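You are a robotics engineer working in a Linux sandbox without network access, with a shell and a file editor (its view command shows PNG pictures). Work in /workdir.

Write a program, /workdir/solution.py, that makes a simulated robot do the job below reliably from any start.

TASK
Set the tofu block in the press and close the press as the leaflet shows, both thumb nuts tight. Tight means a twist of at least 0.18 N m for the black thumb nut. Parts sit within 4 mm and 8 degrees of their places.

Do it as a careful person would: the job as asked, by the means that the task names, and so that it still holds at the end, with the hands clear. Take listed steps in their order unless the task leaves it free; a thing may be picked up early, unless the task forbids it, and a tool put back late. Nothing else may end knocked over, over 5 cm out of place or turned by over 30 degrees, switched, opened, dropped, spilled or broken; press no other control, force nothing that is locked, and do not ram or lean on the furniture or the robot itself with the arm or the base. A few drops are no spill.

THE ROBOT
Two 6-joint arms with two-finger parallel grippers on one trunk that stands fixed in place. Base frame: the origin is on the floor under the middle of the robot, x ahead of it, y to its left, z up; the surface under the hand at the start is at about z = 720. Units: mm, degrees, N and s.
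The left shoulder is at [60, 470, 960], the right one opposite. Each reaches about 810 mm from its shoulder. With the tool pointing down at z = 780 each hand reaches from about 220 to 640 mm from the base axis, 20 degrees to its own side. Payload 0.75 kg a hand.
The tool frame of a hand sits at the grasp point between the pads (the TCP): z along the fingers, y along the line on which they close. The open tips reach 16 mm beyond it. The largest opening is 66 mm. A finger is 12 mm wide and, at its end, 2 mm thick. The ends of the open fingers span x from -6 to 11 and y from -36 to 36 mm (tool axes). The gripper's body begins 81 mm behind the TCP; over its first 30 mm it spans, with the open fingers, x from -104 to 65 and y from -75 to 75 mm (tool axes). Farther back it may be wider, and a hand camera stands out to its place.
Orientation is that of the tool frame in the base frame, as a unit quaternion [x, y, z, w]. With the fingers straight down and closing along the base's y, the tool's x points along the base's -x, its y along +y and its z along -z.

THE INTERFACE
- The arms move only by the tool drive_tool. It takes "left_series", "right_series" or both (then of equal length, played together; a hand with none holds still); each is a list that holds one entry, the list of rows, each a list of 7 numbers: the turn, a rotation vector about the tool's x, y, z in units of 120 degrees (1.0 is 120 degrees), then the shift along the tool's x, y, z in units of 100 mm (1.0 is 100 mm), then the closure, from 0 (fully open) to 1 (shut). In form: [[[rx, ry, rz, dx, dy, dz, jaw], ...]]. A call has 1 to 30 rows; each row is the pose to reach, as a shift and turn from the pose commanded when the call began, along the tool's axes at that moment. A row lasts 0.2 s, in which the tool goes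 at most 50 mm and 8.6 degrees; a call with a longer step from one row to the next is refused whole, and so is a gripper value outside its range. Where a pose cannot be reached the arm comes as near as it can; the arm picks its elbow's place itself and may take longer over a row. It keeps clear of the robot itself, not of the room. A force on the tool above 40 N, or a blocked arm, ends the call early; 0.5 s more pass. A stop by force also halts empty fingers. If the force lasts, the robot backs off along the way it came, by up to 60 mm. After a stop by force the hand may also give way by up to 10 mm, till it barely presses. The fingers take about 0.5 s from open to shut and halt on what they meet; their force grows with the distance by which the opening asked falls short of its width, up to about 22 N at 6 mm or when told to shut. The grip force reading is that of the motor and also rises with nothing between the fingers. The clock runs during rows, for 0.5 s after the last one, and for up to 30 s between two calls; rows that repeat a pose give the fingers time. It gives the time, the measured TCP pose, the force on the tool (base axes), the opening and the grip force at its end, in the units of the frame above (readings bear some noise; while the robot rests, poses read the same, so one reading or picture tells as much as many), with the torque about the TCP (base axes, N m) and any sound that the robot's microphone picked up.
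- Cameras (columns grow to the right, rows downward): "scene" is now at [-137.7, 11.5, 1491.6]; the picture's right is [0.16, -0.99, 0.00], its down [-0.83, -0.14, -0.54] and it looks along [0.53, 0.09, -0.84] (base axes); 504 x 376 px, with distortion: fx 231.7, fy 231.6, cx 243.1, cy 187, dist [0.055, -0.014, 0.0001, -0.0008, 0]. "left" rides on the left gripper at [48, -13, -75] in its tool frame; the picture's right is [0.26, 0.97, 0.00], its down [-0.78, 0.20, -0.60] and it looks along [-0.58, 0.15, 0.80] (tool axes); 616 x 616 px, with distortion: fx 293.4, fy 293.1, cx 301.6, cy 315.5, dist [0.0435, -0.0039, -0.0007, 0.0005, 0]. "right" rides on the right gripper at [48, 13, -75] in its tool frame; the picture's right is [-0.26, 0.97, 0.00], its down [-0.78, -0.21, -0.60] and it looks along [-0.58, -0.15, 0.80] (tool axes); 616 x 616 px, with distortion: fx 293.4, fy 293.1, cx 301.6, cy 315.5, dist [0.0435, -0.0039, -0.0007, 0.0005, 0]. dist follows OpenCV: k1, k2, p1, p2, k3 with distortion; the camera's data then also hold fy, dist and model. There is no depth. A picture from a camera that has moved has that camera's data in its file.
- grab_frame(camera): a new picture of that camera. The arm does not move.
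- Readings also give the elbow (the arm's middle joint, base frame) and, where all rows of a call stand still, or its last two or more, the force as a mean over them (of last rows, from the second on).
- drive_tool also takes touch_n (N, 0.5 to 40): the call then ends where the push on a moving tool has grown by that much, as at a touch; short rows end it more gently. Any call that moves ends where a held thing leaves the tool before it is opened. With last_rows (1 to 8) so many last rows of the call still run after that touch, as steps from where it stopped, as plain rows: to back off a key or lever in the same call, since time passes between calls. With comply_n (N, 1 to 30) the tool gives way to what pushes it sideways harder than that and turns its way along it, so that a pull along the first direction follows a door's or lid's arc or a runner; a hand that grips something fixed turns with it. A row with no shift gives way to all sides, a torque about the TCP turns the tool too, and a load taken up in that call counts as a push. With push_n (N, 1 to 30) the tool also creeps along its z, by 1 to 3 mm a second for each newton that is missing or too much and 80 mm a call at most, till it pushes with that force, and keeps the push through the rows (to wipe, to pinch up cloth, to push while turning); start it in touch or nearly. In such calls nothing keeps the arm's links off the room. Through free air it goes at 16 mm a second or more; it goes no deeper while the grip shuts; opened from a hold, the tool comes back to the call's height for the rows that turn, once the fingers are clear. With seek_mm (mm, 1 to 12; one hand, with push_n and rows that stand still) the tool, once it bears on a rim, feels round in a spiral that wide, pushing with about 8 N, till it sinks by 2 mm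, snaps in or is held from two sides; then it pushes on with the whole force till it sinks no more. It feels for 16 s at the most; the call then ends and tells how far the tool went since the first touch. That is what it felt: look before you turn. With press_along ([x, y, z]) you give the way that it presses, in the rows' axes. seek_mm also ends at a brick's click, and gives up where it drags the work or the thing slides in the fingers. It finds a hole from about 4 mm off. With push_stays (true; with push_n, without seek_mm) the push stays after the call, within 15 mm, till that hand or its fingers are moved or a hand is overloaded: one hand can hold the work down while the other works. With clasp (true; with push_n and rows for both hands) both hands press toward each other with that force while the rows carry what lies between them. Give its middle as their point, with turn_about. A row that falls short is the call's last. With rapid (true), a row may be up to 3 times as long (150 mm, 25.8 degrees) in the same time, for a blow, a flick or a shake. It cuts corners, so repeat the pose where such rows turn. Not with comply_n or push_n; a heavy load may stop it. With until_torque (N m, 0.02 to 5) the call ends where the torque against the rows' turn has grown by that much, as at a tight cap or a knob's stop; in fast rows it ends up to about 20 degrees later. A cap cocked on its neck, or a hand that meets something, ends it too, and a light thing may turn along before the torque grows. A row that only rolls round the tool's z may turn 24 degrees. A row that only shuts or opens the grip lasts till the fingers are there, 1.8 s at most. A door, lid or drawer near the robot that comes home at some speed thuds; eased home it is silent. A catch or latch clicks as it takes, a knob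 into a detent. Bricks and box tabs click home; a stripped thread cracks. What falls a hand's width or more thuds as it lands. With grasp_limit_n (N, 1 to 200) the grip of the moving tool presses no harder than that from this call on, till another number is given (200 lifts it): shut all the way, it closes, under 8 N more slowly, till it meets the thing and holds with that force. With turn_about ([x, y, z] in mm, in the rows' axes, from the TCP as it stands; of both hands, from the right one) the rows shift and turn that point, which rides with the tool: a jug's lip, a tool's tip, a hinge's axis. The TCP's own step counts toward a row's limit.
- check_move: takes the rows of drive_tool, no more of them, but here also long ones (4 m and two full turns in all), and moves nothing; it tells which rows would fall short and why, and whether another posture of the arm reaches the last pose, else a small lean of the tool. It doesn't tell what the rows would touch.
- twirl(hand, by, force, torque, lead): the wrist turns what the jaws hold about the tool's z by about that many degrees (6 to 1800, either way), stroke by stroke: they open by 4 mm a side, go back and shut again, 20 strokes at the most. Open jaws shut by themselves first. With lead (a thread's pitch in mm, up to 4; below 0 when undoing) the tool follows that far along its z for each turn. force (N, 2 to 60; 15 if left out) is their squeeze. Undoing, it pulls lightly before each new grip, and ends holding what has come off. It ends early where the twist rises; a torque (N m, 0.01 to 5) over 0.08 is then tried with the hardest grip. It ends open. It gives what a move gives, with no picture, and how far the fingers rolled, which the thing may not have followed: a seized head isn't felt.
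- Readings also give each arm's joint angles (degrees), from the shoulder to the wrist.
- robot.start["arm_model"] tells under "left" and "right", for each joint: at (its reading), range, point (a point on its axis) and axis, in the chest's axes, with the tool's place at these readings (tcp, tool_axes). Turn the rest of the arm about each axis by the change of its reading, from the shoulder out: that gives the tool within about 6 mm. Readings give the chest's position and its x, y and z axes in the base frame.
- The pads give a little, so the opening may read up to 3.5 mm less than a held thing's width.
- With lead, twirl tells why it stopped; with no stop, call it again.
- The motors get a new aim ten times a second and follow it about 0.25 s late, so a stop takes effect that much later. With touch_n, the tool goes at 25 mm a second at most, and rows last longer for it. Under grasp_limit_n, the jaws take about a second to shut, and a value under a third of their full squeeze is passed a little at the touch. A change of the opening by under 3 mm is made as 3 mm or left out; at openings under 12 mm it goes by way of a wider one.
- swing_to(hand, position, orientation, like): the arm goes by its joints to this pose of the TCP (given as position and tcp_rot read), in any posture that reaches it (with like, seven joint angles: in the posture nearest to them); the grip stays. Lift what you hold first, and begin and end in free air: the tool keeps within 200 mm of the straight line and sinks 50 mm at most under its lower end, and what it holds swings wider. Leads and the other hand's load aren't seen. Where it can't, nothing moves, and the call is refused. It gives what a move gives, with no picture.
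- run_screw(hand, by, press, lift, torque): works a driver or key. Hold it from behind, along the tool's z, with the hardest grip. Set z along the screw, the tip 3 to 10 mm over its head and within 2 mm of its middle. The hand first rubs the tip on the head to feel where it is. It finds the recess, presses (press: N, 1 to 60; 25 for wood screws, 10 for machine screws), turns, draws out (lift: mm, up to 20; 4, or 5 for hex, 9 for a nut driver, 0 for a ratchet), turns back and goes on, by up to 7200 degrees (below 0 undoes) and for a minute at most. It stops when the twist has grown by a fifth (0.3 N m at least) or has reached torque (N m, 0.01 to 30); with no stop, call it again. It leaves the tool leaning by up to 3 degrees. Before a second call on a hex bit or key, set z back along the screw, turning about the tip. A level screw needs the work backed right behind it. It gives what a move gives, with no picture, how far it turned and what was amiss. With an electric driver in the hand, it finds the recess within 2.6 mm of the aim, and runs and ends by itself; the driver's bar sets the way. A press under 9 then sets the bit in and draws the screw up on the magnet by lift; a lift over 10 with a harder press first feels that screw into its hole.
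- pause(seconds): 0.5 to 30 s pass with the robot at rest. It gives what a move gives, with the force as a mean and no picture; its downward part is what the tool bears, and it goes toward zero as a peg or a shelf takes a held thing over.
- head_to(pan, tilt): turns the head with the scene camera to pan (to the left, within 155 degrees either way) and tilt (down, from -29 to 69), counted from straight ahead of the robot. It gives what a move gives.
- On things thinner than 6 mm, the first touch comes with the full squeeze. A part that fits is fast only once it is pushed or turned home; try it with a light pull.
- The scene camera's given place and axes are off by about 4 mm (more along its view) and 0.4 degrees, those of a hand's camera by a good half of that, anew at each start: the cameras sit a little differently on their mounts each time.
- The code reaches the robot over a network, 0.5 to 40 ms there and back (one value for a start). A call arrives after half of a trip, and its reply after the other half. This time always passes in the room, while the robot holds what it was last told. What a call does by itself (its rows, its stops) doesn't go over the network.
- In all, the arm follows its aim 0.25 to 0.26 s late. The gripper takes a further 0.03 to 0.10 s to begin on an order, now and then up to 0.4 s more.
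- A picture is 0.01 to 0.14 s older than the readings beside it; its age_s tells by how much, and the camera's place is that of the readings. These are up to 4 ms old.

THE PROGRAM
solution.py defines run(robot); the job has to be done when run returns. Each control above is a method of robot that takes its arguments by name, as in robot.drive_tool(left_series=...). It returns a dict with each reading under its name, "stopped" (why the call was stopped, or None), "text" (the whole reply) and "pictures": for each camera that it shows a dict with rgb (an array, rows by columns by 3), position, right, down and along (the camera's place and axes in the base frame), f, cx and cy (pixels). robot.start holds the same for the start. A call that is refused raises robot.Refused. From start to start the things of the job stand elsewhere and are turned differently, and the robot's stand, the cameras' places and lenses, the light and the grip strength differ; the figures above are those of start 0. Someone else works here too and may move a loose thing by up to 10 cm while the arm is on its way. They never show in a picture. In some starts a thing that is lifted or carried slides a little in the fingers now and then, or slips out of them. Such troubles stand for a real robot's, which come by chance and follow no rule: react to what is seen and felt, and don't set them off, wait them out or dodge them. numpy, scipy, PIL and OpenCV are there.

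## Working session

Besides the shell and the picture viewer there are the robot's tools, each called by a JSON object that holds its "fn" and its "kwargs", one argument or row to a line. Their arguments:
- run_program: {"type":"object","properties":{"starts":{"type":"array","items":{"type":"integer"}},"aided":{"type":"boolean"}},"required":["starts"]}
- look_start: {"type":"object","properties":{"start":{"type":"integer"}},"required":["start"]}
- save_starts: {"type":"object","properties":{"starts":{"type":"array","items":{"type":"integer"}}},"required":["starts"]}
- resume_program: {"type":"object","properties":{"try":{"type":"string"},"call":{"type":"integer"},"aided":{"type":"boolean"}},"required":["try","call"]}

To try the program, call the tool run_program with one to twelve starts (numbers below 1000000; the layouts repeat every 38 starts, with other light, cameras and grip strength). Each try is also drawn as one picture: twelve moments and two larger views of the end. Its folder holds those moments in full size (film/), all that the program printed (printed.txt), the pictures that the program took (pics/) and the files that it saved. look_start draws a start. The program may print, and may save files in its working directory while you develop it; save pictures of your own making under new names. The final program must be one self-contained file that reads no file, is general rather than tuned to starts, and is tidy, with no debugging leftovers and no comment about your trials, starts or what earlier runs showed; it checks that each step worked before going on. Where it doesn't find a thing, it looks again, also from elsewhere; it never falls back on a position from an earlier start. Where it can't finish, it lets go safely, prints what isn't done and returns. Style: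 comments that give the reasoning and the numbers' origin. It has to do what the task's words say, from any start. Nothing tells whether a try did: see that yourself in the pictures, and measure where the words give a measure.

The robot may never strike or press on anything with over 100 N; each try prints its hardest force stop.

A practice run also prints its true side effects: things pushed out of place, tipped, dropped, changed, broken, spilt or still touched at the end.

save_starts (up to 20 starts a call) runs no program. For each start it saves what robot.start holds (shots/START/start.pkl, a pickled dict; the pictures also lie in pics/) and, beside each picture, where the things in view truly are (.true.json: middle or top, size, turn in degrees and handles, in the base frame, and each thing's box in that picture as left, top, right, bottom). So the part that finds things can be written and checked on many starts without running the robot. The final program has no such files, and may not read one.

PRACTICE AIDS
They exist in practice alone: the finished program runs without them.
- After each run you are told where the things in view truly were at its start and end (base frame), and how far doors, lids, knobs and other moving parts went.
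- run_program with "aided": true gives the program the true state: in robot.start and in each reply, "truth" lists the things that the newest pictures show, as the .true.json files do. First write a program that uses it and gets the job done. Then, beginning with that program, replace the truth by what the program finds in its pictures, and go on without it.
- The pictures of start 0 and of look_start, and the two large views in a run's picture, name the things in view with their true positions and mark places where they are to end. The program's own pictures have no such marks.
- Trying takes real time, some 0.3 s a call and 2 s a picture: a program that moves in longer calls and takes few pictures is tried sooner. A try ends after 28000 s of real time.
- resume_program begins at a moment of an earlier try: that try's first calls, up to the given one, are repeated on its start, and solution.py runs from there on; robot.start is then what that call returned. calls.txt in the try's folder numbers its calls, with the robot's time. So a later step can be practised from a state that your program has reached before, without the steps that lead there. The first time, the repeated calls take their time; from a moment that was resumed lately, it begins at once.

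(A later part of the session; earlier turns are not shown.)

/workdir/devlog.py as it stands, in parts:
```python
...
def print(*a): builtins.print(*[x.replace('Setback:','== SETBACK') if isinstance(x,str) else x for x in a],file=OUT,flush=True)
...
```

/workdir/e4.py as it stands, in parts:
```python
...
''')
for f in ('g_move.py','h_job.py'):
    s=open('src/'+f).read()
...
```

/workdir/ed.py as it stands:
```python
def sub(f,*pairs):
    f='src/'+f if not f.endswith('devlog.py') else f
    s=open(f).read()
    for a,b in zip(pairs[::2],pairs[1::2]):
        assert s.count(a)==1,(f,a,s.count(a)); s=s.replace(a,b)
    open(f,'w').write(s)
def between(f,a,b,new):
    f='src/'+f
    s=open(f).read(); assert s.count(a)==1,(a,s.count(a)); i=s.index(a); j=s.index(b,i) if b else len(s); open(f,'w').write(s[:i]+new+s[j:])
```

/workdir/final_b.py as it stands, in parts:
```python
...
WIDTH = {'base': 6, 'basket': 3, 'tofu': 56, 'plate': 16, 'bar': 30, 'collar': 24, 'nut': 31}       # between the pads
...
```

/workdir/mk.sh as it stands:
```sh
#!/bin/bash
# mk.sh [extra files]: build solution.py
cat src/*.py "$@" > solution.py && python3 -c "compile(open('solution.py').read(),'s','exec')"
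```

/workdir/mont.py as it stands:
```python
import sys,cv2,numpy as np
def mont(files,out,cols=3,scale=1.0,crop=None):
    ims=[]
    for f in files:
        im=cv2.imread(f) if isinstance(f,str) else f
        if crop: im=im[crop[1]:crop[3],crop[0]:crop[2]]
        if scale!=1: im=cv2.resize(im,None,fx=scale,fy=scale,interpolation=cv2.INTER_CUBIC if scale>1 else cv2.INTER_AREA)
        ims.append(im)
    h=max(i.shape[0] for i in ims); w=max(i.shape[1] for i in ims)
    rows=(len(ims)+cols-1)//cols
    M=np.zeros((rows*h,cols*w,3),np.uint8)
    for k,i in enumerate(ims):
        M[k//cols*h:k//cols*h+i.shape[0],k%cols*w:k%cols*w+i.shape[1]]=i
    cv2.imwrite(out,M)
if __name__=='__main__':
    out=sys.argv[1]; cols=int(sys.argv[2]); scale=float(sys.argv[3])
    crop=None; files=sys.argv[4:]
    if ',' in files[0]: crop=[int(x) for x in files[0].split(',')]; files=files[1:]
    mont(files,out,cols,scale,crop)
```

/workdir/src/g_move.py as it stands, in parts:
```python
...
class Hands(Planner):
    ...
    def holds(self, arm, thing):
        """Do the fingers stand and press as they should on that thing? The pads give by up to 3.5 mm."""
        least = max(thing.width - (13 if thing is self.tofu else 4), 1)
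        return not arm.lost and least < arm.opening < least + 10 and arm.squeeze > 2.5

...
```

{"fn": "resume_program", "kwargs": {
  "try": "046_start135",
  "call": 322,
  "aided": true
}}

```text
start 135: the program ran to its end; ended at 630 s after 1 calls; force stops 0; side effects: press nut1 is still touched; picture: runs/047_start135/film.png
truly, at the start (base frame, mm): press basket middle [510.0, 209.0, 752.0], turned -49.0 degrees; tofu block middle [386.0, 322.0, 747.0], turned -122.0 degrees; pressing plate middle [350.0, 80.0, 743.0], turned -172.0 degrees; cross bar middle [437.0, -205.0, 745.0], turned -90.0 degrees; white collar middle [285.0, -147.0, 734.0], turned -139.0 degrees; white collar middle [380.0, -93.0, 734.0], turned 150.0 degrees; black thumb nut middle [306.0, -284.0, 740.0], turned 64.0 degrees; black thumb nut middle [265.0, -216.0, 740.0], turned -104.0 degrees; grey prep board middle [407.0, 20.0, 729.0], turned -90.0 degrees; tofu press base middle [487.0, 20.0, 782.0], turned -90.0 degrees
truly, at the end (base frame, mm): press basket middle [435.0, 36.0, 760.0], turned -91.0 degrees; tofu block middle [436.0, 36.0, 759.0], turned 89.0 degrees; pressing plate middle [436.0, 35.0, 791.0], turned 89.0 degrees; cross bar middle [434.0, 35.0, 811.0], turned 89.0 degrees; white collar middle [433.0, -40.0, 822.0], turned -129.0 degrees; white collar middle [436.0, 111.0, 822.0], turned 123.0 degrees; black thumb nut middle [433.0, -41.0, 845.0], turned -51.0 degrees; black thumb nut middle [348.0, -8.0, 741.0], turned -22.0 degrees; grey prep board middle [407.0, 20.0, 729.0], turned -90.0 degrees; tofu press base middle [435.0, 35.0, 782.0], turned -92.0 degrees; black sign middle [268.0, -565.0, 762.0], turned -90.0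 degrees; sign foot middle [267.0, -565.0, 731.0], turned -90.0 degrees; toothpick cup middle [267.0, -670.0, 755.0], turned 90.0 degrees; green napkin middle [471.0, -605.0, 738.0], its own corners [[543.0, -727.0, 721.0], [516.0, -637.0, 721.0], [410.0, -557.0, 722.0], [541.0, -621.0, 721.0]], 21% lying open; tofu press leaflet middle [733.0, -9.0, 853.0], turned -86.0 degrees
time_s: 629.9
left_position: [340.4, -12.0, 755.1]
left_tcp_rot: [0.19, 0.909, -0.074, 0.364]
left_force: [-0.6, 2.6, 1.9]
left_mean force: [-1.36, 2.42, 1.37]
left_moment: [-0.04, 0.02, 0.03]
left_opening: 30.2
left_grip_force: 32.7
left_joint angles: [70.2, 46.0, 0.0, 92.9, -76.5, 31.2, 111.7]
left_elbow: [147.0, 227.8, 1125.7]
right_position: [303.9, -422.1, 1002.5]
right_tcp_rot: [-0.021, 0.999, 0.019, 0.015]
right_force: [0.0, -0.7, -0.9]
right_mean force: [0.65, 0.13, -0.14]
right_moment: [-0.04, -0.02, -0.04]
right_opening: 65.9
right_grip_force: 0.0
right_joint angles: [9.5, -21.1, 0.0, 122.5, 2.0, 76.7, 6.6]
right_elbow: [8.2, -479.1, 1261.0]
left joints allow a turn about the tool's z of: [280.0, -60.0]
chest position: [-0.1, 0.1, 960.0]
chest axes: [[1.0, 0.0, 0.0], [0.0, 1.0, 0.0], [0.0, 0.0, 1.0]]
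head pan, tilt: [0.0, 54.9]
```

```bash
cd /workdir; cp final_b.py solution.py; ls runs | tail -2; ls runs/047*/pics | tail
```

```text
046_start140
047_start135
366_left.json
366_left.png
```

```bash
cd /workdir; cat > e5.py <<'E'
from ed import *
sub('g_move.py',
'''        """Do the fingers stand and press as they should on that thing? The pads give by up to 3.5 mm."""
        least = max(thing.width - (13 if thing is self.tofu else 4), 1)
''','''        """Do the fingers stand and press as they should on that thing? The pads give by up to 3.5 mm,
        the tofu by more, and a nut that is taken by two lobes may come to lie on its dales."""
        least = max({'tofu': thing.width - 9, 'nut': WIDTH['nut']}.get(thing.kind, thing.width) - 4, 1)
''')
E
python e5.py; for s in 130 131 133 134 136; do echo == $s; ls runs/046_start$s/pics/*.png | sed 's/.*\///;s/.png//;s/_left/l/;s/_right/r/' | tr '\n' ' ' | cut -c1-900; echo; done
```

```text
== 130
000l 000r 000_scene 004_scene 008l 010l 011l 014l 016l 019l 023r 025r 026r 029r 031r 034r 038l 042l 047l 050l 052l 055l 057l 060l 062l 064l 069l 073l 077l 081l 085l 088l 090l 092l 095l 099l 103l 106l 118l 122l 125l 130l 132l 134l 136l 139l 141l 143l 145l 148l 153l 157l 159l 164l 166l 168l 171l 173l 175l 177l 180l 184l 188l 191l 195l 197l 199l 202l 204l 206l 208l 213l 216r 219r 225r 227r 229r 231r 233r 235r 238r 240r 242r 246r 250r 253r 257r 259r 261r 263r 265r 268r 270r 272r 276r 279l 283l 291l 298l 302l 306l 308l 310l 312l 314l 316l 318l 323l 326r 329r 333r 335r 337r 340r 342r 344r 349r 353r 355r 360r 362r 364r 366r 368r 370r 372r 377r 381l 384l 388l 391l 393l 395l 400l 405r 415r 424r 434r 442r 453r 463r 468l 479l 487l 497l 506l 514l 536l 571l 585l 596l 601r 602r 612l 616r 638r 651r 

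== 131
000l 000r 000_scene 004_scene 007l 008l 011l 014l 016l 019l 023r 024r 026r 029r 031r 034r 040l 043l 056l 059l 063l 068l 071l 074l 076l 079l 081l 083l 088l 091l 093l 098l 100l 103l 105l 108l 110l 112l 115l 117l 119l 124l 126l 130l 139l 142l 146l 149l 151l 153l 155l 157l 160l 162l 166l 172r 175r 180r 182r 184r 186r 189r 191r 193r 198r 201r 204r 209r 211r 213r 215r 217r 220r 222r 224r 228r 232l 235l 240l 242l 244l 247l 249l 251l 253l 255l 257l 261l 265r 268r 273r 275r 278r 280r 282r 284r 286r 291r 295r 297r 301r 303r 305r 307r 309r 311r 314r 317r 321r 325l 328l 333l 335l 337l 339l 341l 343l 345l 351l 356r 368r 376r 387r 395r 404r 415r 420l 432l 440l 449l 458l 467l 489l 523l 537l 542r 566r 582r 593r 

== 133
000l 000r 000_scene 004_scene 008l 010l 011l 014l 016l 019l 023r 024r 027r 030r 032r 035r 039l 043l 048l 051l 053l 056l 058l 060l 063l 065l 070l 074l 078l 091l 097l 100l 111l 114l 117l 121l 124l 127l 130l 132l 134l 139l 141l 143l 148l 150l 152l 154l 157l 159l 161l 163l 166l 170l 173l 177l 181l 183l 185l 188l 190l 192l 194l 196l 201l 205r 209r 213r 215r 217r 219r 222r 224r 226r 231r 233r 236r 240r 243r 245r 247r 249r 251r 253r 257r 262l 265l 269l 271l 274l 276l 278l 280l 282l 286l 291r 294r 298r 300r 302r 305r 307r 309r 314r 320l 323l 327l 329l 331l 333l 335l 337l 343l 348r 358r 367r 375r 384r 393r 402r 407l 416l 428l 438l 447l 457l 484l 522l 535l 540r 559r 573r 585r 

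== 134
000l 000r 000_scene 004_scene 007l 008l 011l 014l 016l 019l 023r 024r 026r 029r 031r 034r 037r 041r 052l 056l 061l 064l 066l 069l 071l 077l 080l 083l 094l 098l 101l 106l 108l 110l 113l 115l 118l 120l 122l 128l 130l 133l 137l 140l 142l 144l 147l 149l 151l 153l 156l 158l 163l 165l 168l 173l 175l 177l 179l 181l 183l 186l 188l 192l 197r 200r 204r 207r 209r 211r 213r 215r 217r 222r 225r 228r 233r 235r 237r 239r 241r 243r 246r 248r 252r 255l 259l 263l 265l 268l 270l 273l 275l 279l 282r 285r 291r 293r 295r 297r 299r 301r 303r 309r 314l 317l 323l 325l 327l 329l 331l 333l 335l 337l 343l 348r 360r 368r 376r 388r 400r 410r 418r 424l 433l 441l 451l 462l 473l 492l 529l 539l 544r 565r 577r 

== 136
000l 000r 000_scene 004_scene 007l 008l 011l 014l 016l 019l 023r 024r 026r 029r 031r 034r 038r 042r 047r 049r 052r 054r 057r 059r 061r 066r 070l 074l 085l 088l 091l 101l 104l 107l 112l 114l 117l 119l 121l 124l 126l 130l 134l 136l 141l 143l 145l 147l 149l 152l 154l 156l 161l 165r 169r 173r 175r 177r 180r 182r 184r 186r 188r 190r 195r 198r 201r 206r 208r 210r 212r 214r 217r 219r 221r 223r 228r 231r 234r 240r 242r 244r 246r 248r 250r 253r 255r 259r 264l 267l 272l 274l 276l 279l 281l 283l 287l 290r 294r 299r 301r 303r 305r 307r 309r 315r 320l 323l 327l 330l 332l 334l 336l 338l 343l 349r 359r 369r 377r 387r 395r 403r 409l 420l 429l 437l 447l 456l 489l 524l 539l 544r 562r 579r 590r 
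```

```bash
cd /workdir; f(){ for n in "${@:2}"; do ls runs/046_start$1/pics/${n}_*.png; done; }; python mont.py v/a.png 6 0.47 $(f 133 091 097 100 111 114 117) $(f 136 074 085 088 091 101 104) $(f 137 093 098 102 112 114 118) $(f 131 019 040 043 056 059 063) $(f 130 279 283 291 298 302 306) $(f 130 585 596 601 602 612 616)
```

```text
(no output)
```

View /workdir/v/a.png

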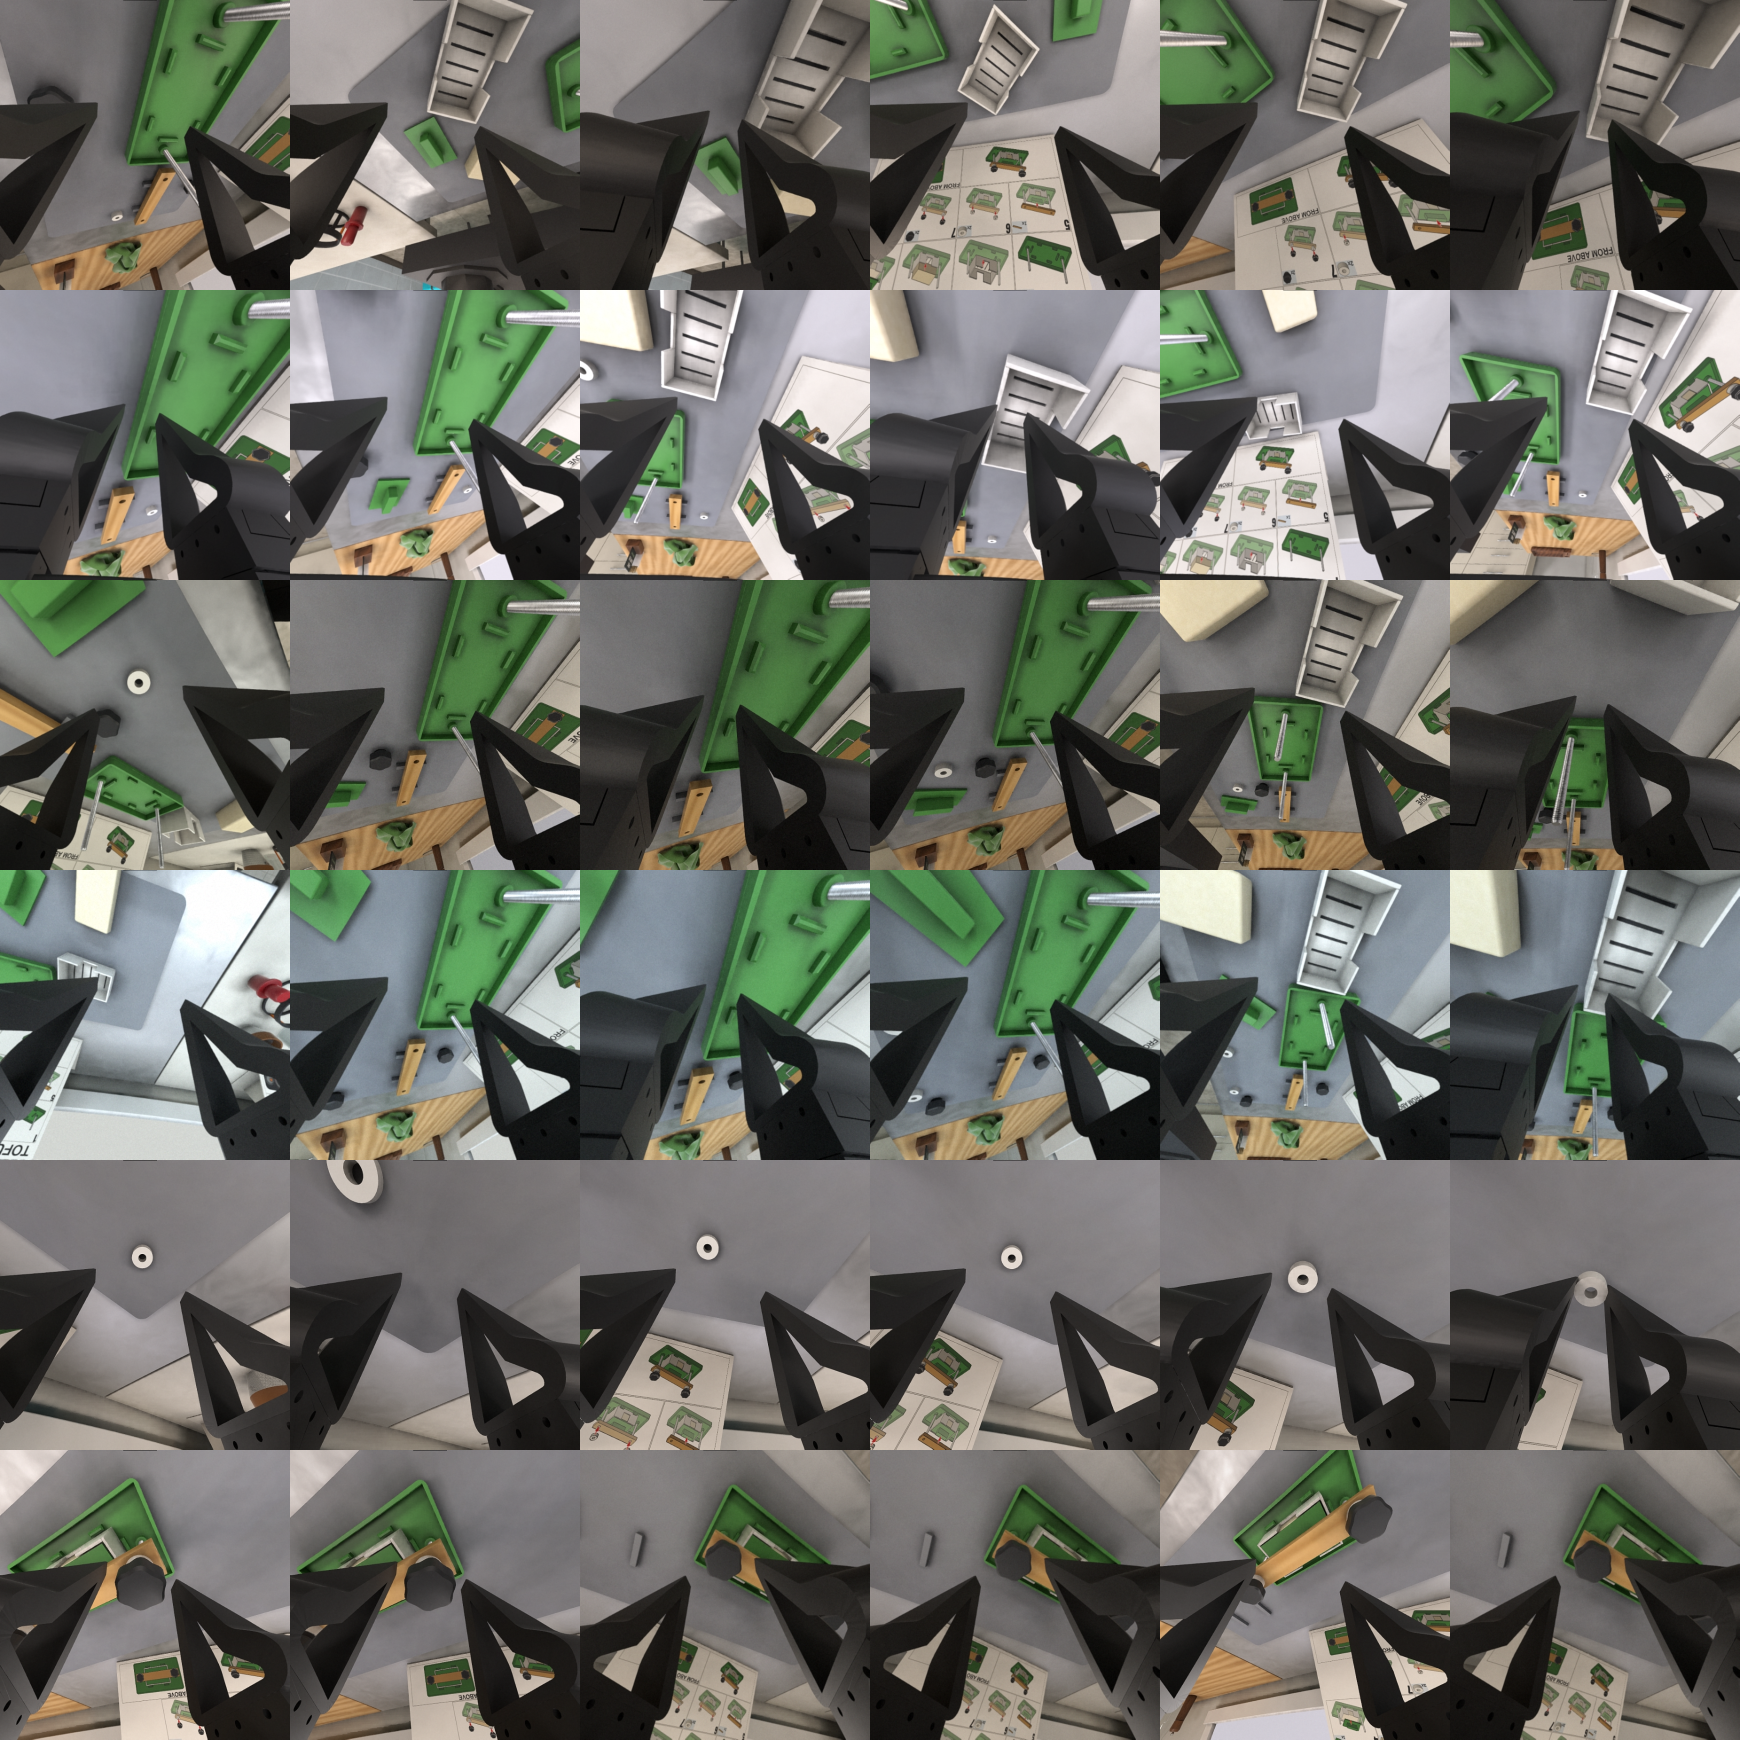

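```bash
cd /workdir; ./mk.sh; python -c "import solution; print('ok')"; diff final_b.py solution.py; cp solution.py final_c.py
```

```text
ok
1606,1607c1606,1608
<         """Do the fingers stand and press as they should on that thing? The pads give by up to 3.5 mm."""
<         least = max(thing.width - (13 if thing is self.tofu else 4), 1)
---
>         """Do the fingers stand and press as they should on that thing? The pads give by up to 3.5 mm,
>         the tofu by more, and a nut that is taken by two lobes may come to lie on its dales."""
>         least = max({'tofu': thing.width - 9, 'nut': WIDTH['nut']}.get(thing.kind, thing.width) - 4, 1)
```

{"fn": "run_program", "kwargs": {
  "starts": [141,142,143,144,145,146,147,148,149,150,151,158]
}}

```text
start 141: the program ran to its end; ended at 950 s after 555 calls; force stops 0; side effects: none; picture: runs/048_start141/film.png
truly, at the start (base frame, mm): press basket middle [601.0, 203.0, 752.0], turned -40.0 degrees; tofu block middle [392.0, 285.0, 747.0], turned 123.0 degrees; pressing plate middle [418.0, -16.0, 743.0], turned 152.0 degrees; cross bar middle [537.0, -205.0, 745.0], turned -90.0 degrees; white collar middle [346.0, 71.0, 734.0], turned 21.0 degrees; white collar middle [600.0, -247.0, 734.0], turned -100.0 degrees; black thumb nut middle [358.0, -189.0, 740.0], turned 0.0 degrees; black thumb nut middle [472.0, -367.0, 731.0], turned -109.0 degrees; grey prep board middle [507.0, 20.0, 729.0], turned -90.0 degrees; tofu press base middle [587.0, 20.0, 782.0], turned -90.0 degrees
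truly, at the end (base frame, mm): press basket middle [445.0, 26.0, 760.0], turned -91.0 degrees; tofu block middle [445.0, 25.0, 759.0], turned 89.0 degrees; pressing plate middle [445.0, 26.0, 791.0], turned -91.0 degrees; cross bar middle [445.0, 25.0, 811.0], turned -91.0 degrees; white collar middle [446.0, 102.0, 821.0], turned 155.0 degrees; white collar middle [443.0, -50.0, 822.0], turned -39.0 degrees; black thumb nut middle [447.0, 102.0, 838.0], turned -172.0 degrees; black thumb nut middle [444.0, -50.0, 839.0], turned 52.0 degrees; black sign middle [368.0, -565.0, 762.0], turned -90.0 degrees; sign foot middle [367.0, -565.0, 731.0], turned -90.0 degrees; red pusher middle [442.0, 590.0, 763.0], turned -90.0 degrees; toothpick cup middle [367.0, -670.0, 755.0], turned 90.0 degrees; black wiper cage middle [462.0, 700.0, 750.0], turned -90.0 degrees; green napkin middle [571.0, -605.0, 738.0], its own corners [[643.0, -727.0, 721.0], [616.0, -637.0, 721.0], [510.0, -557.0, 722.0], [641.0, -621.0, 721.0]], 21% lying open
Setback: the left arm was stopped in row 5 (left hand): the held thing left the tool; the commanded pose is now the measured one.
The press is closed. The nuts were tightened to 0.38 and 0.50 N m.

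start 142: the program ran to its end; ended at 1043 s after 547 calls; force stops 0; side effects: none; picture: runs/048_start142/film.png
truly, at the start (base frame, mm): press basket middle [537.0, 293.0, 752.0], turned -8.0 degrees; tofu block middle [360.0, 290.0, 747.0], turned -113.0 degrees; pressing plate middle [341.0, 91.0, 743.0], turned 50.0 degrees; cross bar middle [487.0, -205.0, 745.0], turned -90.0 degrees; white collar middle [421.0, -41.0, 734.0], turned 54.0 degrees; white collar middle [345.0, -186.0, 734.0], turned -39.0 degrees; black thumb nut middle [294.0, -168.0, 740.0], turned 78.0 degrees; black thumb nut middle [337.0, -250.0, 740.0], turned 9.0 degrees; grey prep board middle [457.0, 20.0, 729.0], turned -90.0 degrees; tofu press base middle [537.0, 20.0, 782.0], turned -90.0 degrees; red pusher middle [392.0, 590.0, 763.0], turned -90.0 degrees
truly, at the end (base frame, mm): press basket middle [434.0, 29.0, 760.0], turned 88.0 degrees; tofu block middle [435.0, 30.0, 759.0], turned 88.0 degrees; pressing plate middle [434.0, 30.0, 791.0], turned 88.0 degrees; cross bar middle [433.0, 29.0, 811.0], turned 88.0 degrees; white collar middle [435.0, 105.0, 822.0], turned 132.0 degrees; white collar middle [431.0, -46.0, 822.0], turned 18.0 degrees; black thumb nut middle [436.0, 106.0, 838.0], turned 72.0 degrees; black thumb nut middle [432.0, -46.0, 839.0], turned 157.0 degrees; black sign middle [318.0, -565.0, 762.0], turned -90.0 degrees; sign foot middle [317.0, -565.0, 731.0], turned -90.0 degrees; red pusher middle [392.0, 590.0, 763.0], turned -90.0 degrees; toothpick cup middle [317.0, -670.0, 755.0], turned 90.0 degrees; black wiper cage middle [412.0, 700.0, 750.0], turned -90.0 degrees; green napkin middle [521.0, -605.0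, 738.0], its own corners [[593.0, -727.0, 721.0], [566.0, -637.0, 721.0], [460.0, -557.0, 722.0], [591.0, -621.0, 721.0]], 21% lying open; cone strainer middle [547.0, 690.0, 756.0], turned -90.0 degrees
The press is closed. The nuts were tightened to 0.36 and 0.49 N m.

start 143: the program ran to its end; ended at 990 s after 553 calls; force stops 0; side effects: none; picture: runs/048_start143/film.png
truly, at the start (base frame, mm): press basket middle [398.0, 235.0, 752.0], turned 140.0 degrees; tofu block middle [291.0, 227.0, 747.0], turned 93.0 degrees; pressing plate middle [359.0, 71.0, 743.0], turned 42.0 degrees; cross bar middle [437.0, -205.0, 745.0], turned -90.0 degrees; white collar middle [386.0, -143.0, 734.0], turned -154.0 degrees; white collar middle [511.0, -157.0, 734.0], turned -157.0 degrees; black thumb nut middle [266.0, -17.0, 740.0], turned -42.0 degrees; black thumb nut middle [517.0, -247.0, 740.0], turned 90.0 degrees; grey prep board middle [407.0, 20.0, 729.0], turned -90.0 degrees; tofu press base middle [487.0, 20.0, 782.0], turned -90.0 degrees; tofu press leaflet middle [731.0, -61.0, 853.0], turned -81.0 degrees; red pusher middle [342.0, 590.0, 763.0], turned -90.0 degrees
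truly, at the end (base frame, mm): press basket middle [438.0, 30.0, 760.0], turned 86.0 degrees; tofu block middle [438.0, 30.0, 759.0], turned 86.0 degrees; pressing plate middle [438.0, 29.0, 791.0], turned -93.0 degrees; cross bar middle [437.0, 29.0, 811.0], turned 86.0 degrees; white collar middle [432.0, -46.0, 822.0], turned -145.0 degrees; white collar middle [442.0, 105.0, 821.0], turned -178.0 degrees; black thumb nut middle [443.0, 105.0, 838.0], turned 126.0 degrees; black thumb nut middle [433.0, -46.0, 839.0], turned 140.0 degrees; black sign middle [268.0, -565.0, 762.0], turned -90.0 degrees; red pusher middle [342.0, 590.0, 763.0], turned -90.0 degrees; sign foot middle [267.0, -565.0, 731.0], turned -90.0 degrees; toothpick cup middle [267.0, -670.0, 755.0], turned 90.0 degrees; green napkin middle [471.0, -605.0, 738.0], its own corners [[543.0, -727.0, 721.0], [516.0, -637.0, 721.0], [410.0, -557.0, 722.0], [541.0, -621.0, 721.0]], 21% lying open; black wiper cage middle [362.0, 700.0, 750.0], turned -90.0 degrees; cone strainer middle [497.0, 690.0, 756.0], turned -90.0 degrees
Setback: the collar is not as it was.
The press is closed. The nuts were tightened to 0.36 and 0.43 N m.

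start 144: the program ran to its end; ended at 1004 s after 566 calls; force stops 0; side effects: none; picture: runs/048_start144/film.png
truly, at the start (base frame, mm): press basket middle [542.0, 208.0, 752.0], turned 11.0 degrees; tofu block middle [404.0, 242.0, 747.0], turned 35.0 degrees; pressing plate middle [393.0, 69.0, 743.0], turned -2.0 degrees; cross bar middle [537.0, -205.0, 745.0], turned -90.0 degrees; white collar middle [353.0, -222.0, 734.0], turned -16.0 degrees; white collar middle [535.0, -417.0, 725.0], turned 159.0 degrees; black thumb nut middle [367.0, 6.0, 740.0], turned 168.0 degrees; black thumb nut middle [446.0, -117.0, 740.0], turned -141.0 degrees; grey prep board middle [507.0, 20.0, 729.0], turned -90.0 degrees; tofu press base middle [587.0, 20.0, 782.0], turned -90.0 degrees
truly, at the end (base frame, mm): press basket middle [444.0, 25.0, 760.0], turned 85.0 degrees; tofu block middle [444.0, 26.0, 759.0], turned 85.0 degrees; pressing plate middle [444.0, 25.0, 791.0], turned -95.0 degrees; cross bar middle [445.0, 25.0, 811.0], turned -94.0 degrees; white collar middle [450.0, 101.0, 822.0], turned -129.0 degrees; black thumb nut middle [439.0, -50.0, 838.0], turned -92.0 degrees; black thumb nut middle [451.0, 102.0, 838.0], turned 163.0 degrees; black sign middle [368.0, -565.0, 762.0], turned -90.0 degrees; sign foot middle [367.0, -565.0, 731.0], turned -90.0 degrees; red pusher middle [442.0, 590.0, 763.0], turned -90.0 degrees; toothpick cup middle [367.0, -670.0, 755.0], turned 90.0 degrees; black wiper cage middle [462.0, 700.0, 750.0], turned -90.0 degrees; green napkin middle [571.0, -605.0, 738.0], its own corners [[644.0, -727.0, 721.0], [616.0, -637.0, 721.0], [510.0, -557.0, 722.0], [641.0, -621.0, 721.0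]], 21% lying open
The press is closed. The nuts were tightened to 0.41 and 0.40 N m.

start 145: the program ran to its end; ended at 913 s after 511 calls; force stops 0; side effects: none; picture: runs/048_start145/film.png
truly, at the start (base frame, mm): press basket middle [472.0, 212.0, 752.0], turned -49.0 degrees; tofu block middle [328.0, 269.0, 747.0], turned 83.0 degrees; pressing plate middle [338.0, 127.0, 743.0], turned 93.0 degrees; cross bar middle [437.0, -205.0, 745.0], turned -90.0 degrees; white collar middle [332.0, -202.0, 734.0], turned 59.0 degrees; white collar middle [379.0, -197.0, 734.0], turned -140.0 degrees; black thumb nut middle [257.0, 68.0, 740.0], turned -84.0 degrees; black thumb nut middle [253.0, -75.0, 740.0], turned -166.0 degrees; grey prep board middle [407.0, 20.0, 729.0], turned -90.0 degrees; tofu press base middle [487.0, 20.0, 782.0], turned -90.0 degrees
truly, at the end (base frame, mm): press basket middle [433.0, 37.0, 760.0], turned -92.0 degrees; tofu block middle [432.0, 37.0, 759.0], turned -92.0 degrees; pressing plate middle [433.0, 36.0, 791.0], turned 88.0 degrees; cross bar middle [431.0, 36.0, 811.0], turned 87.0 degrees; white collar middle [427.0, -38.0, 823.0], turned 39.0 degrees; white collar middle [434.0, 112.0, 821.0], turned -25.0 degrees; black thumb nut middle [435.0, 113.0, 838.0], turned 32.0 degrees; black thumb nut middle [428.0, -39.0, 839.0], turned 67.0 degrees; black sign middle [268.0, -565.0, 762.0], turned -90.0 degrees; red pusher middle [342.0, 590.0, 763.0], turned -90.0 degrees; sign foot middle [267.0, -565.0, 731.0], turned -90.0 degrees; toothpick cup middle [267.0, -670.0, 755.0], turned 90.0 degrees; green napkin middle [471.0, -605.0, 738.0], its own corners [[543.0, -727.0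, 721.0], [516.0, -637.0, 721.0], [410.0, -557.0, 722.0], [541.0, -621.0, 721.0]], 21% lying open; black wiper cage middle [362.0, 700.0, 750.0], turned -90.0 degrees; cone strainer middle [497.0, 690.0, 756.0], turned -90.0 degrees
The press is closed. The nuts were tightened to 0.46 and 0.41 N m.

start 146: the program ran to its end; ended at 927 s after 507 calls; force stops 0; side effects: none; picture: runs/048_start146/film.png
truly, at the start (base frame, mm): press basket middle [463.0, 265.0, 752.0], turned -139.0 degrees; tofu block middle [311.0, 323.0, 747.0], turned 91.0 degrees; pressing plate middle [366.0, 140.0, 743.0], turned -179.0 degrees; cross bar middle [437.0, -205.0, 745.0], turned -90.0 degrees; white collar middle [371.0, -155.0, 734.0], turned 80.0 degrees; white collar middle [499.0, -263.0, 734.0], turned 104.0 degrees; black thumb nut middle [255.0, 36.0, 740.0], turned -68.0 degrees; black thumb nut middle [505.0, -213.0, 740.0], turned -74.0 degrees; grey prep board middle [407.0, 20.0, 729.0], turned -90.0 degrees; tofu press base middle [487.0, 20.0, 782.0], turned -90.0 degrees; red pusher middle [342.0, 590.0, 763.0], turned -90.0 degrees; tofu press leaflet middle [732.0, 74.0, 853.0], turned -102.0 degrees
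truly, at the end (base frame, mm): press basket middle [441.0, 30.0, 760.0], turned -91.0 degrees; tofu block middle [441.0, 30.0, 759.0], turned -91.0 degrees; pressing plate middle [441.0, 31.0, 791.0], turned 89.0 degrees; cross bar middle [439.0, 30.0, 811.0], turned 89.0 degrees; white collar middle [440.0, 105.0, 821.0], turned 150.0 degrees; white collar middle [437.0, -46.0, 822.0], turned 17.0 degrees; black thumb nut middle [441.0, 106.0, 838.0], turned 59.0 degrees; black thumb nut middle [439.0, -46.0, 839.0], turned 149.0 degrees; black sign middle [268.0, -565.0, 762.0], turned -90.0 degrees; red pusher middle [342.0, 590.0, 763.0], turned -90.0 degrees; sign foot middle [267.0, -565.0, 731.0], turned -90.0 degrees; toothpick cup middle [267.0, -670.0, 755.0], turned 90.0 degrees; green napkin middle [471.0, -605.0, 738.0], its own corners [[544.0, -727.0, 721.0], [516.0, -637.0, 721.0], [410.0, -557.0, 722.0], [541.0, -621.0, 721.0]], 21% lying open; black wiper cage middle [362.0, 700.0, 750.0], turned -90.0 degrees; cone strainer middle [497.0, 690.0, 756.0], turned -90.0 degrees
The press is closed. The nuts were tightened to 0.39 and 0.37 N m.

start 147: the program ran to its end; ended at 1024 s after 556 calls; force stops 0; side effects: none; picture: runs/048_start147/film.png
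truly, at the start (base frame, mm): press basket middle [443.0, 295.0, 752.0], turned 71.0 degrees; tofu block middle [321.0, 271.0, 747.0], turned 105.0 degrees; pressing plate middle [317.0, 137.0, 743.0], turned 89.0 degrees; cross bar middle [437.0, -205.0, 745.0], turned -90.0 degrees; white collar middle [375.0, -290.0, 734.0], turned -84.0 degrees; white collar middle [259.0, -246.0, 734.0], turned -134.0 degrees; black thumb nut middle [330.0, -392.0, 731.0], turned 58.0 degrees; black thumb nut middle [248.0, 69.0, 740.0], turned 171.0 degrees; grey prep board middle [407.0, 20.0, 729.0], turned -90.0 degrees; tofu press base middle [487.0, 20.0, 782.0], turned -90.0 degrees
truly, at the end (base frame, mm): press basket middle [449.0, 28.0, 760.0], turned -92.0 degrees; tofu block middle [447.0, 26.0, 759.0], turned -92.0 degrees; pressing plate middle [449.0, 27.0, 791.0], turned 88.0 degrees; cross bar middle [448.0, 27.0, 811.0], turned 88.0 degrees; white collar middle [445.0, -47.0, 822.0], turned -98.0 degrees; white collar middle [450.0, 104.0, 822.0], turned 33.0 degrees; black thumb nut middle [445.0, -48.0, 839.0], turned -163.0 degrees; black thumb nut middle [451.0, 104.0, 838.0], turned -157.0 degrees; black sign middle [268.0, -565.0, 762.0], turned -90.0 degrees; red pusher middle [342.0, 590.0, 763.0], turned -90.0 degrees; sign foot middle [267.0, -565.0, 731.0], turned -90.0 degrees; toothpick cup middle [267.0, -670.0, 755.0], turned 90.0 degrees; green napkin middle [471.0, -605.0, 738.0], its own corners [[543.0, -727.0, 721.0], [516.0, -637.0, 721.0], [410.0, -557.0, 722.0], [541.0, -621.0, 721.0]], 21% lying open; black wiper cage middle [362.0, 700.0, 750.0], turned -90.0 degrees; cone strainer middle [497.0, 690.0, 756.0], turned -90.0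 degrees
Setback: the collar is not as it was.
The press is closed. The nuts were tightened to 0.36 and 0.43 N m.

start 148: the program ran to its end; ended at 1020 s after 549 calls; force stops 0; side effects: none; picture: runs/048_start148/film.png
truly, at the start (base frame, mm): press basket middle [522.0, 318.0, 752.0], turned 66.0 degrees; tofu block middle [382.0, 252.0, 747.0], turned -134.0 degrees; pressing plate middle [396.0, 138.0, 743.0], turned 4.0 degrees; cross bar middle [537.0, -205.0, 745.0], turned -90.0 degrees; white collar middle [352.0, -308.0, 734.0], turned 20.0 degrees; white collar middle [386.0, -234.0, 734.0], turned 14.0 degrees; black thumb nut middle [417.0, -386.0, 731.0], turned -69.0 degrees; black thumb nut middle [433.0, -86.0, 740.0], turned -172.0 degrees; grey prep board middle [507.0, 20.0, 729.0], turned -90.0 degrees; tofu press base middle [587.0, 20.0, 782.0], turned -90.0 degrees; black sign middle [368.0, -565.0, 762.0], turned -90.0 degrees
truly, at the end (base frame, mm): press basket middle [406.0, 52.0, 760.0], turned -92.0 degrees; tofu block middle [405.0, 52.0, 759.0], turned 88.0 degrees; pressing plate middle [406.0, 52.0, 791.0], turned -92.0 degrees; cross bar middle [405.0, 52.0, 811.0], turned -92.0 degrees; white collar middle [402.0, -23.0, 822.0], turned -21.0 degrees; white collar middle [408.0, 127.0, 821.0], turned 4.0 degrees; black thumb nut middle [403.0, -24.0, 839.0], turned 118.0 degrees; black thumb nut middle [408.0, 128.0, 838.0], turned 48.0 degrees; black sign middle [368.0, -565.0, 762.0], turned -90.0 degrees; sign foot middle [367.0, -565.0, 731.0], turned -90.0 degrees; red pusher middle [442.0, 590.0, 763.0], turned -90.0 degrees; toothpick cup middle [367.0, -670.0, 755.0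], turned 90.0 degrees; black wiper cage middle [462.0, 700.0, 750.0], turned -90.0 degrees; green napkin middle [571.0, -605.0, 738.0], its own corners [[643.0, -727.0, 721.0], [616.0, -637.0, 721.0], [510.0, -557.0, 722.0], [641.0, -621.0, 721.0]], 21% lying open
The press is closed. The nuts were tightened to 0.38 and 0.52 N m.

start 149: the program ran to its end; ended at 1075 s after 569 calls; force stops 0; side effects: none; picture: runs/048_start149/film.png
truly, at the start (base frame, mm): press basket middle [383.0, 104.0, 752.0], turned 90.0 degrees; tofu block middle [344.0, 269.0, 747.0], turned -93.0 degrees; pressing plate middle [301.0, 70.0, 743.0], turned -90.0 degrees; cross bar middle [437.0, -205.0, 745.0], turned -90.0 degrees; white collar middle [376.0, 4.0, 734.0], turned 130.0 degrees; white collar middle [259.0, -61.0, 734.0], turned 113.0 degrees; black thumb nut middle [341.0, -95.0, 740.0], turned 30.0 degrees; black thumb nut middle [347.0, -236.0, 740.0], turned 143.0 degrees; grey prep board middle [407.0, 20.0, 729.0], turned -90.0 degrees; tofu press base middle [487.0, 20.0, 782.0], turned -90.0 degrees
truly, at the end (base frame, mm): press basket middle [443.0, 30.0, 760.0], turned -89.0 degrees; tofu block middle [441.0, 31.0, 759.0], turned -89.0 degrees; pressing plate middle [443.0, 29.0, 791.0], turned 91.0 degrees; cross bar middle [442.0, 29.0, 811.0], turned 91.0 degrees; white collar middle [442.0, 106.0, 822.0], turned -82.0 degrees; white collar middle [444.0, -45.0, 822.0], turned 99.0 degrees; black thumb nut middle [442.0, 106.0, 838.0], turned -138.0 degrees; black thumb nut middle [445.0, -46.0, 839.0], turned -127.0 degrees; black sign middle [268.0, -565.0, 762.0], turned -90.0 degrees; red pusher middle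 [342.0, 590.0, 763.0], turned -90.0 degrees; sign foot middle [267.0, -565.0, 731.0], turned -90.0 degrees; toothpick cup middle [267.0, -670.0, 755.0], turned 90.0 degrees; green napkin middle [471.0, -605.0, 738.0], its own corners [[543.0, -727.0, 721.0], [516.0, -637.0, 721.0], [410.0, -557.0, 722.0], [541.0, -621.0, 721.0]], 21% lying open; black wiper cage middle [362.0, 700.0, 750.0], turned -90.0 degrees; cone strainer middle [497.0, 690.0, 756.0], turned -90.0 degrees
Setback: the basket is not as it was.
The press is closed. The nuts were tightened to 0.40 and 0.37 N m.

start 150: the program ran to its end; ended at 1076 s after 574 calls; force stops 0; side effects: none; picture: runs/048_start150/film.png
truly, at the start (base frame, mm): press basket middle [605.0, 194.0, 752.0], turned 45.0 degrees; tofu block middle [380.0, 211.0, 747.0], turned 159.0 degrees; pressing plate middle [441.0, 8.0, 743.0], turned 119.0 degrees; cross bar middle [537.0, -255.0, 745.0], turned -90.0 degrees; white collar middle [471.0, 151.0, 734.0], turned -33.0 degrees; white collar middle [483.0, 102.0, 734.0], turned -142.0 degrees; black thumb nut middle [449.0, -300.0, 740.0], turned -60.0 degrees; black thumb nut middle [357.0, -155.0, 740.0], turned -135.0 degrees; grey prep board middle [507.0, -30.0, 729.0], turned -90.0 degrees; tofu press base middle [587.0, -30.0, 782.0], turned -90.0 degrees
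truly, at the end (base frame, mm): press basket middle [419.0, 11.0, 760.0], turned 85.0 degrees; tofu block middle [419.0, 10.0, 759.0], turned 85.0 degrees; pressing plate middle [419.0, 10.0, 791.0], turned -95.0 degrees; cross bar middle [419.0, 11.0, 811.0], turned 84.0 degrees; white collar middle [412.0, -65.0, 822.0], turned 8.0 degrees; white collar middle [426.0, 86.0, 821.0], turned -169.0 degrees; black thumb nut middle [413.0, -65.0, 839.0], turned 112.0 degrees; black thumb nut middle [426.0, 86.0, 838.0], turned 63.0 degrees; red pusher middle [442.0, 540.0, 763.0], turned -90.0 degrees; black sign middle [368.0, -615.0, 762.0], turned -90.0 degrees; sign foot middle [367.0, -615.0, 731.0], turned -90.0 degrees; black wiper cage middle [462.0, 650.0, 750.0], turned -90.0 degrees; toothpick cup middle [367.0, -720.0, 755.0], turned 90.0 degrees; cone strainer middle [597.0, 640.0, 756.0], turned -90.0 degrees; green napkin middle [571.0, -655.0, 738.0], its own corners [[643.0, -777.0, 721.0], [616.0, -687.0, 721.0], [510.0, -607.0, 722.0], [641.0, -671.0, 721.0]], 21% lying open; brown auger middle [447.0, 772.0, 762.0], turned -90.0 degrees
Setback: the plate is not as it was.
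The press is closed. The nuts were tightened to 0.42 and 0.33 N m.

start 151: the program ran to its end; ended at 1017 s after 537 calls; force stops 0; side effects: none; picture: runs/048_start151/film.png
truly, at the start (base frame, mm): press basket middle [475.0, 312.0, 752.0], turned 0.0 degrees; tofu block middle [296.0, 315.0, 747.0], turned 92.0 degrees; pressing plate middle [282.0, 92.0, 743.0], turned -78.0 degrees; cross bar middle [387.0, -155.0, 745.0], turned -90.0 degrees; white collar middle [327.0, -86.0, 734.0], turned 102.0 degrees; white collar middle [466.0, 207.0, 734.0], turned -162.0 degrees; black thumb nut middle [228.0, -31.0, 740.0], turned 87.0 degrees; black thumb nut middle [478.0, -74.0, 740.0], turned 33.0 degrees; grey prep board middle [357.0, 70.0, 729.0], turned -90.0 degrees; tofu press base middle [437.0, 70.0, 782.0], turned -90.0 degrees; tofu press leaflet middle [683.0, 116.0, 853.0], turned -84.0 degrees
truly, at the end (base frame, mm): press basket middle [414.0, 52.0, 760.0], turned -90.0 degrees; tofu block middle [414.0, 52.0, 759.0], turned 90.0 degrees; pressing plate middle [415.0, 52.0, 791.0], turned -90.0 degrees; cross bar middle [413.0, 52.0, 811.0], turned -91.0 degrees; white collar middle [412.0, -23.0, 822.0], turned -13.0 degrees; white collar middle [414.0, 128.0, 821.0], turned 40.0 degrees; black thumb nut middle [414.0, 129.0, 838.0], turned 119.0 degrees; black thumb nut middle [414.0, -23.0, 839.0], turned 20.0 degrees; black sign middle [218.0, -515.0, 762.0], turned -90.0 degrees; sign foot middle [217.0, -515.0, 731.0], turned -90.0 degrees; red pusher middle [292.0, 640.0, 763.0], turned -90.0 degrees; green napkin middle [421.0, -555.0, 738.0], its own corners [[494.0, -677.0, 721.0], [466.0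, -587.0, 721.0], [360.0, -507.0, 722.0], [491.0, -571.0, 721.0]], 21% lying open; toothpick cup middle [217.0, -620.0, 755.0], turned 90.0 degrees; black wiper cage middle [312.0, 750.0, 750.0], turned -90.0 degrees; cone strainer middle [447.0, 740.0, 756.0], turned -90.0 degrees
The press is closed. The nuts were tightened to 0.36 and 0.41 N m.

start 158: the program ran to its end; ended at 1007 s after 544 calls; force stops 0; side effects: none; picture: runs/048_start158/film.png
truly, at the start (base frame, mm): press basket middle [484.0, 286.0, 752.0], turned -99.0 degrees; tofu block middle [326.0, 327.0, 747.0], turned -128.0 degrees; pressing plate middle [304.0, 128.0, 743.0], turned 12.0 degrees; cross bar middle [437.0, -205.0, 745.0], turned -90.0 degrees; white collar middle [257.0, 229.0, 734.0], turned -140.0 degrees; white collar middle [346.0, -50.0, 734.0], turned -163.0 degrees; black thumb nut middle [497.0, -193.0, 740.0], turned -163.0 degrees; black thumb nut middle [355.0, -365.0, 731.0], turned 165.0 degrees; grey prep board middle [407.0, 20.0, 729.0], turned -90.0 degrees; tofu press base middle [487.0, 20.0, 782.0], turned -90.0 degrees; red pusher middle [342.0, 590.0, 763.0], turned -90.0 degrees
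truly, at the end (base frame, mm): press basket middle [460.0, 24.0, 760.0], turned -100.0 degrees; tofu block middle [460.0, 23.0, 759.0], turned 80.0 degrees; pressing plate middle [460.0, 23.0, 791.0], turned 80.0 degrees; cross bar middle [459.0, 24.0, 811.0], turned 80.0 degrees; white collar middle [471.0, 99.0, 821.0], turned -98.0 degrees; black thumb nut middle [472.0, 100.0, 838.0], turned 164.0 degrees; black thumb nut middle [448.0, -51.0, 839.0], turned 15.0 degrees; black sign middle [268.0, -565.0, 762.0], turned -90.0 degrees; red pusher middle [342.0, 590.0, 763.0], turned -90.0 degrees; sign foot middle [267.0, -565.0, 731.0], turned -90.0 degrees; toothpick cup middle [267.0, -670.0, 755.0], turned 90.0 degrees; green napkin middle [471.0, -605.0, 738.0], its own corners [[543.0, -727.0, 721.0], [516.0, -637.0, 721.0], [410.0, -557.0, 722.0], [541.0, -621.0, 721.0]], 21% lying open; black wiper cage middle [362.0, 700.0, 750.0], turned -90.0 degrees; cone strainer middle [497.0, 690.0, 756.0], turned -90.0 degrees
Setback: the fingers do not get round the collar.
The press is closed. The nuts were tightened to 0.42 and 0.42 N m.
```

```bash
cd /workdir; for s in 141 144 158; do echo == $s; ls runs/048_start$s/pics/*.png | sed 's/.*\///;s/.png//;s/_left/l/;s/_right/r/' | tr '\n' ' '; echo; done; python - <<'E'
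import cv2,glob,numpy as np
from mont import mont
ims=[]
for d in sorted(glob.glob('runs/048_*')):
    im=cv2.imread(sorted(glob.glob(d+'/film/*.png'))[-1]); h,w=im.shape[:2]
    im=cv2.resize(im[int(.3*h):int(.62*h),int(.32*w):int(.68*w)],(540,360),interpolation=cv2.INTER_CUBIC); cv2.putText(im,d[-3:],(8,28),0,.9,(0,0,255),2); ims.append(im)
mont(ims,'v/a.png',3)
E
```

```text
== 141
000l 000r 000_scene 004_scene 007l 009l 010l 013l 015l 018l 022r 023r 026r 028r 031r 033r 037r 040r 045r 048r 050r 053r 055r 057r 060r 064r 068l 072l 087l 090l 093l 098l 100l 107l 115l 118l 123l 125l 127l 130l 132l 134l 136l 141l 145l 147l 152l 154l 156l 159l 161l 163l 166l 168l 170l 175l 178r 182r 186r 188r 190r 192r 195r 197r 199r 201r 205r 208r 211r 215r 217r 219r 221r 224r 226r 228r 230r 232r 237r 240r 243r 248r 250r 252r 254r 256r 258r 260r 262r 265r 267r 271r 277l 280l 284l 286l 289l 291l 294l 296l 300l 303r 306r 311r 313r 315r 317r 319r 321r 323r 329r 332r 334r 338r 340r 342r 345r 347r 349r 351r 355r 359l 363l 367l 369l 371l 373l 378l 384r 394r 404r 412r 422r 430r 438r 444l 455l 464l 472l 480l 492l 509l 545l 558l 563r 588r 602r 
== 144
000l 000r 000_scene 004_scene 007l 009l 010l 013l 016l 018l 022r 025r 026r 029r 031r 034r 038l 042l 047l 050l 052l 055l 057l 060l 062l 066l 070l 074r 078r 084r 086r 089r 091r 094r 098r 102l 105l 116l 120l 123l 127l 130l 132l 134l 136l 139l 141l 143l 147l 150l 152l 156l 159l 161l 163l 165l 168l 170l 172l 177l 179l 182l 187l 189l 191l 193l 196l 198l 200l 202l 207l 210r 213r 218r 220r 222r 224r 226r 228r 231r 233r 235r 239r 243r 246r 250r 252r 254r 256r 258r 261r 263r 265r 267r 271r 274r 277r 281r 283r 285r 287r 289r 292r 294r 296r 300r 302r 305r 310r 312r 314r 316r 318r 323r 328r 330r 334r 336r 338r 340r 342r 345r 349r 353l 356l 360l 363l 365l 367l 372l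 377r 387r 395r 407r 415r 425r 433r 441r 446l 456l 465l 474l 484l 496l 531l 569l 577l 582r 602r 614r 
== 158
000l 000r 000_scene 004_scene 007l 008l 011l 014l 016l 019l 023r 024r 027r 030r 032r 035r 041l 044l 055l 060l 064l 069l 071l 073l 076l 078l 081l 083l 085l 090l 093l 095l 100l 102l 104l 107l 109l 111l 114l 116l 118l 123l 125l 129l 133l 135l 138l 140l 142l 144l 147l 148l 152l 157r 160r 165r 167r 169r 171r 174r 176r 178r 181r 185r 190r 193r 209l 212l 216l 218l 222l 224l 226l 228l 232l 236l 239l 243l 245l 247l 249l 252l 254l 256l 260l 263r 266r 271r 273r 275r 277r 279r 281r 284r 290r 293r 295r 300r 302r 304r 307r 309r 311r 315r 320l 323l 327l 329l 331l 333l 335l 337l 340l 345l 350r 362r 371r 381r 390r 400r 409r 414l 424l 433l 441l 450l 458l 486l 522l 539l 544r 562r 577r 591r 
```

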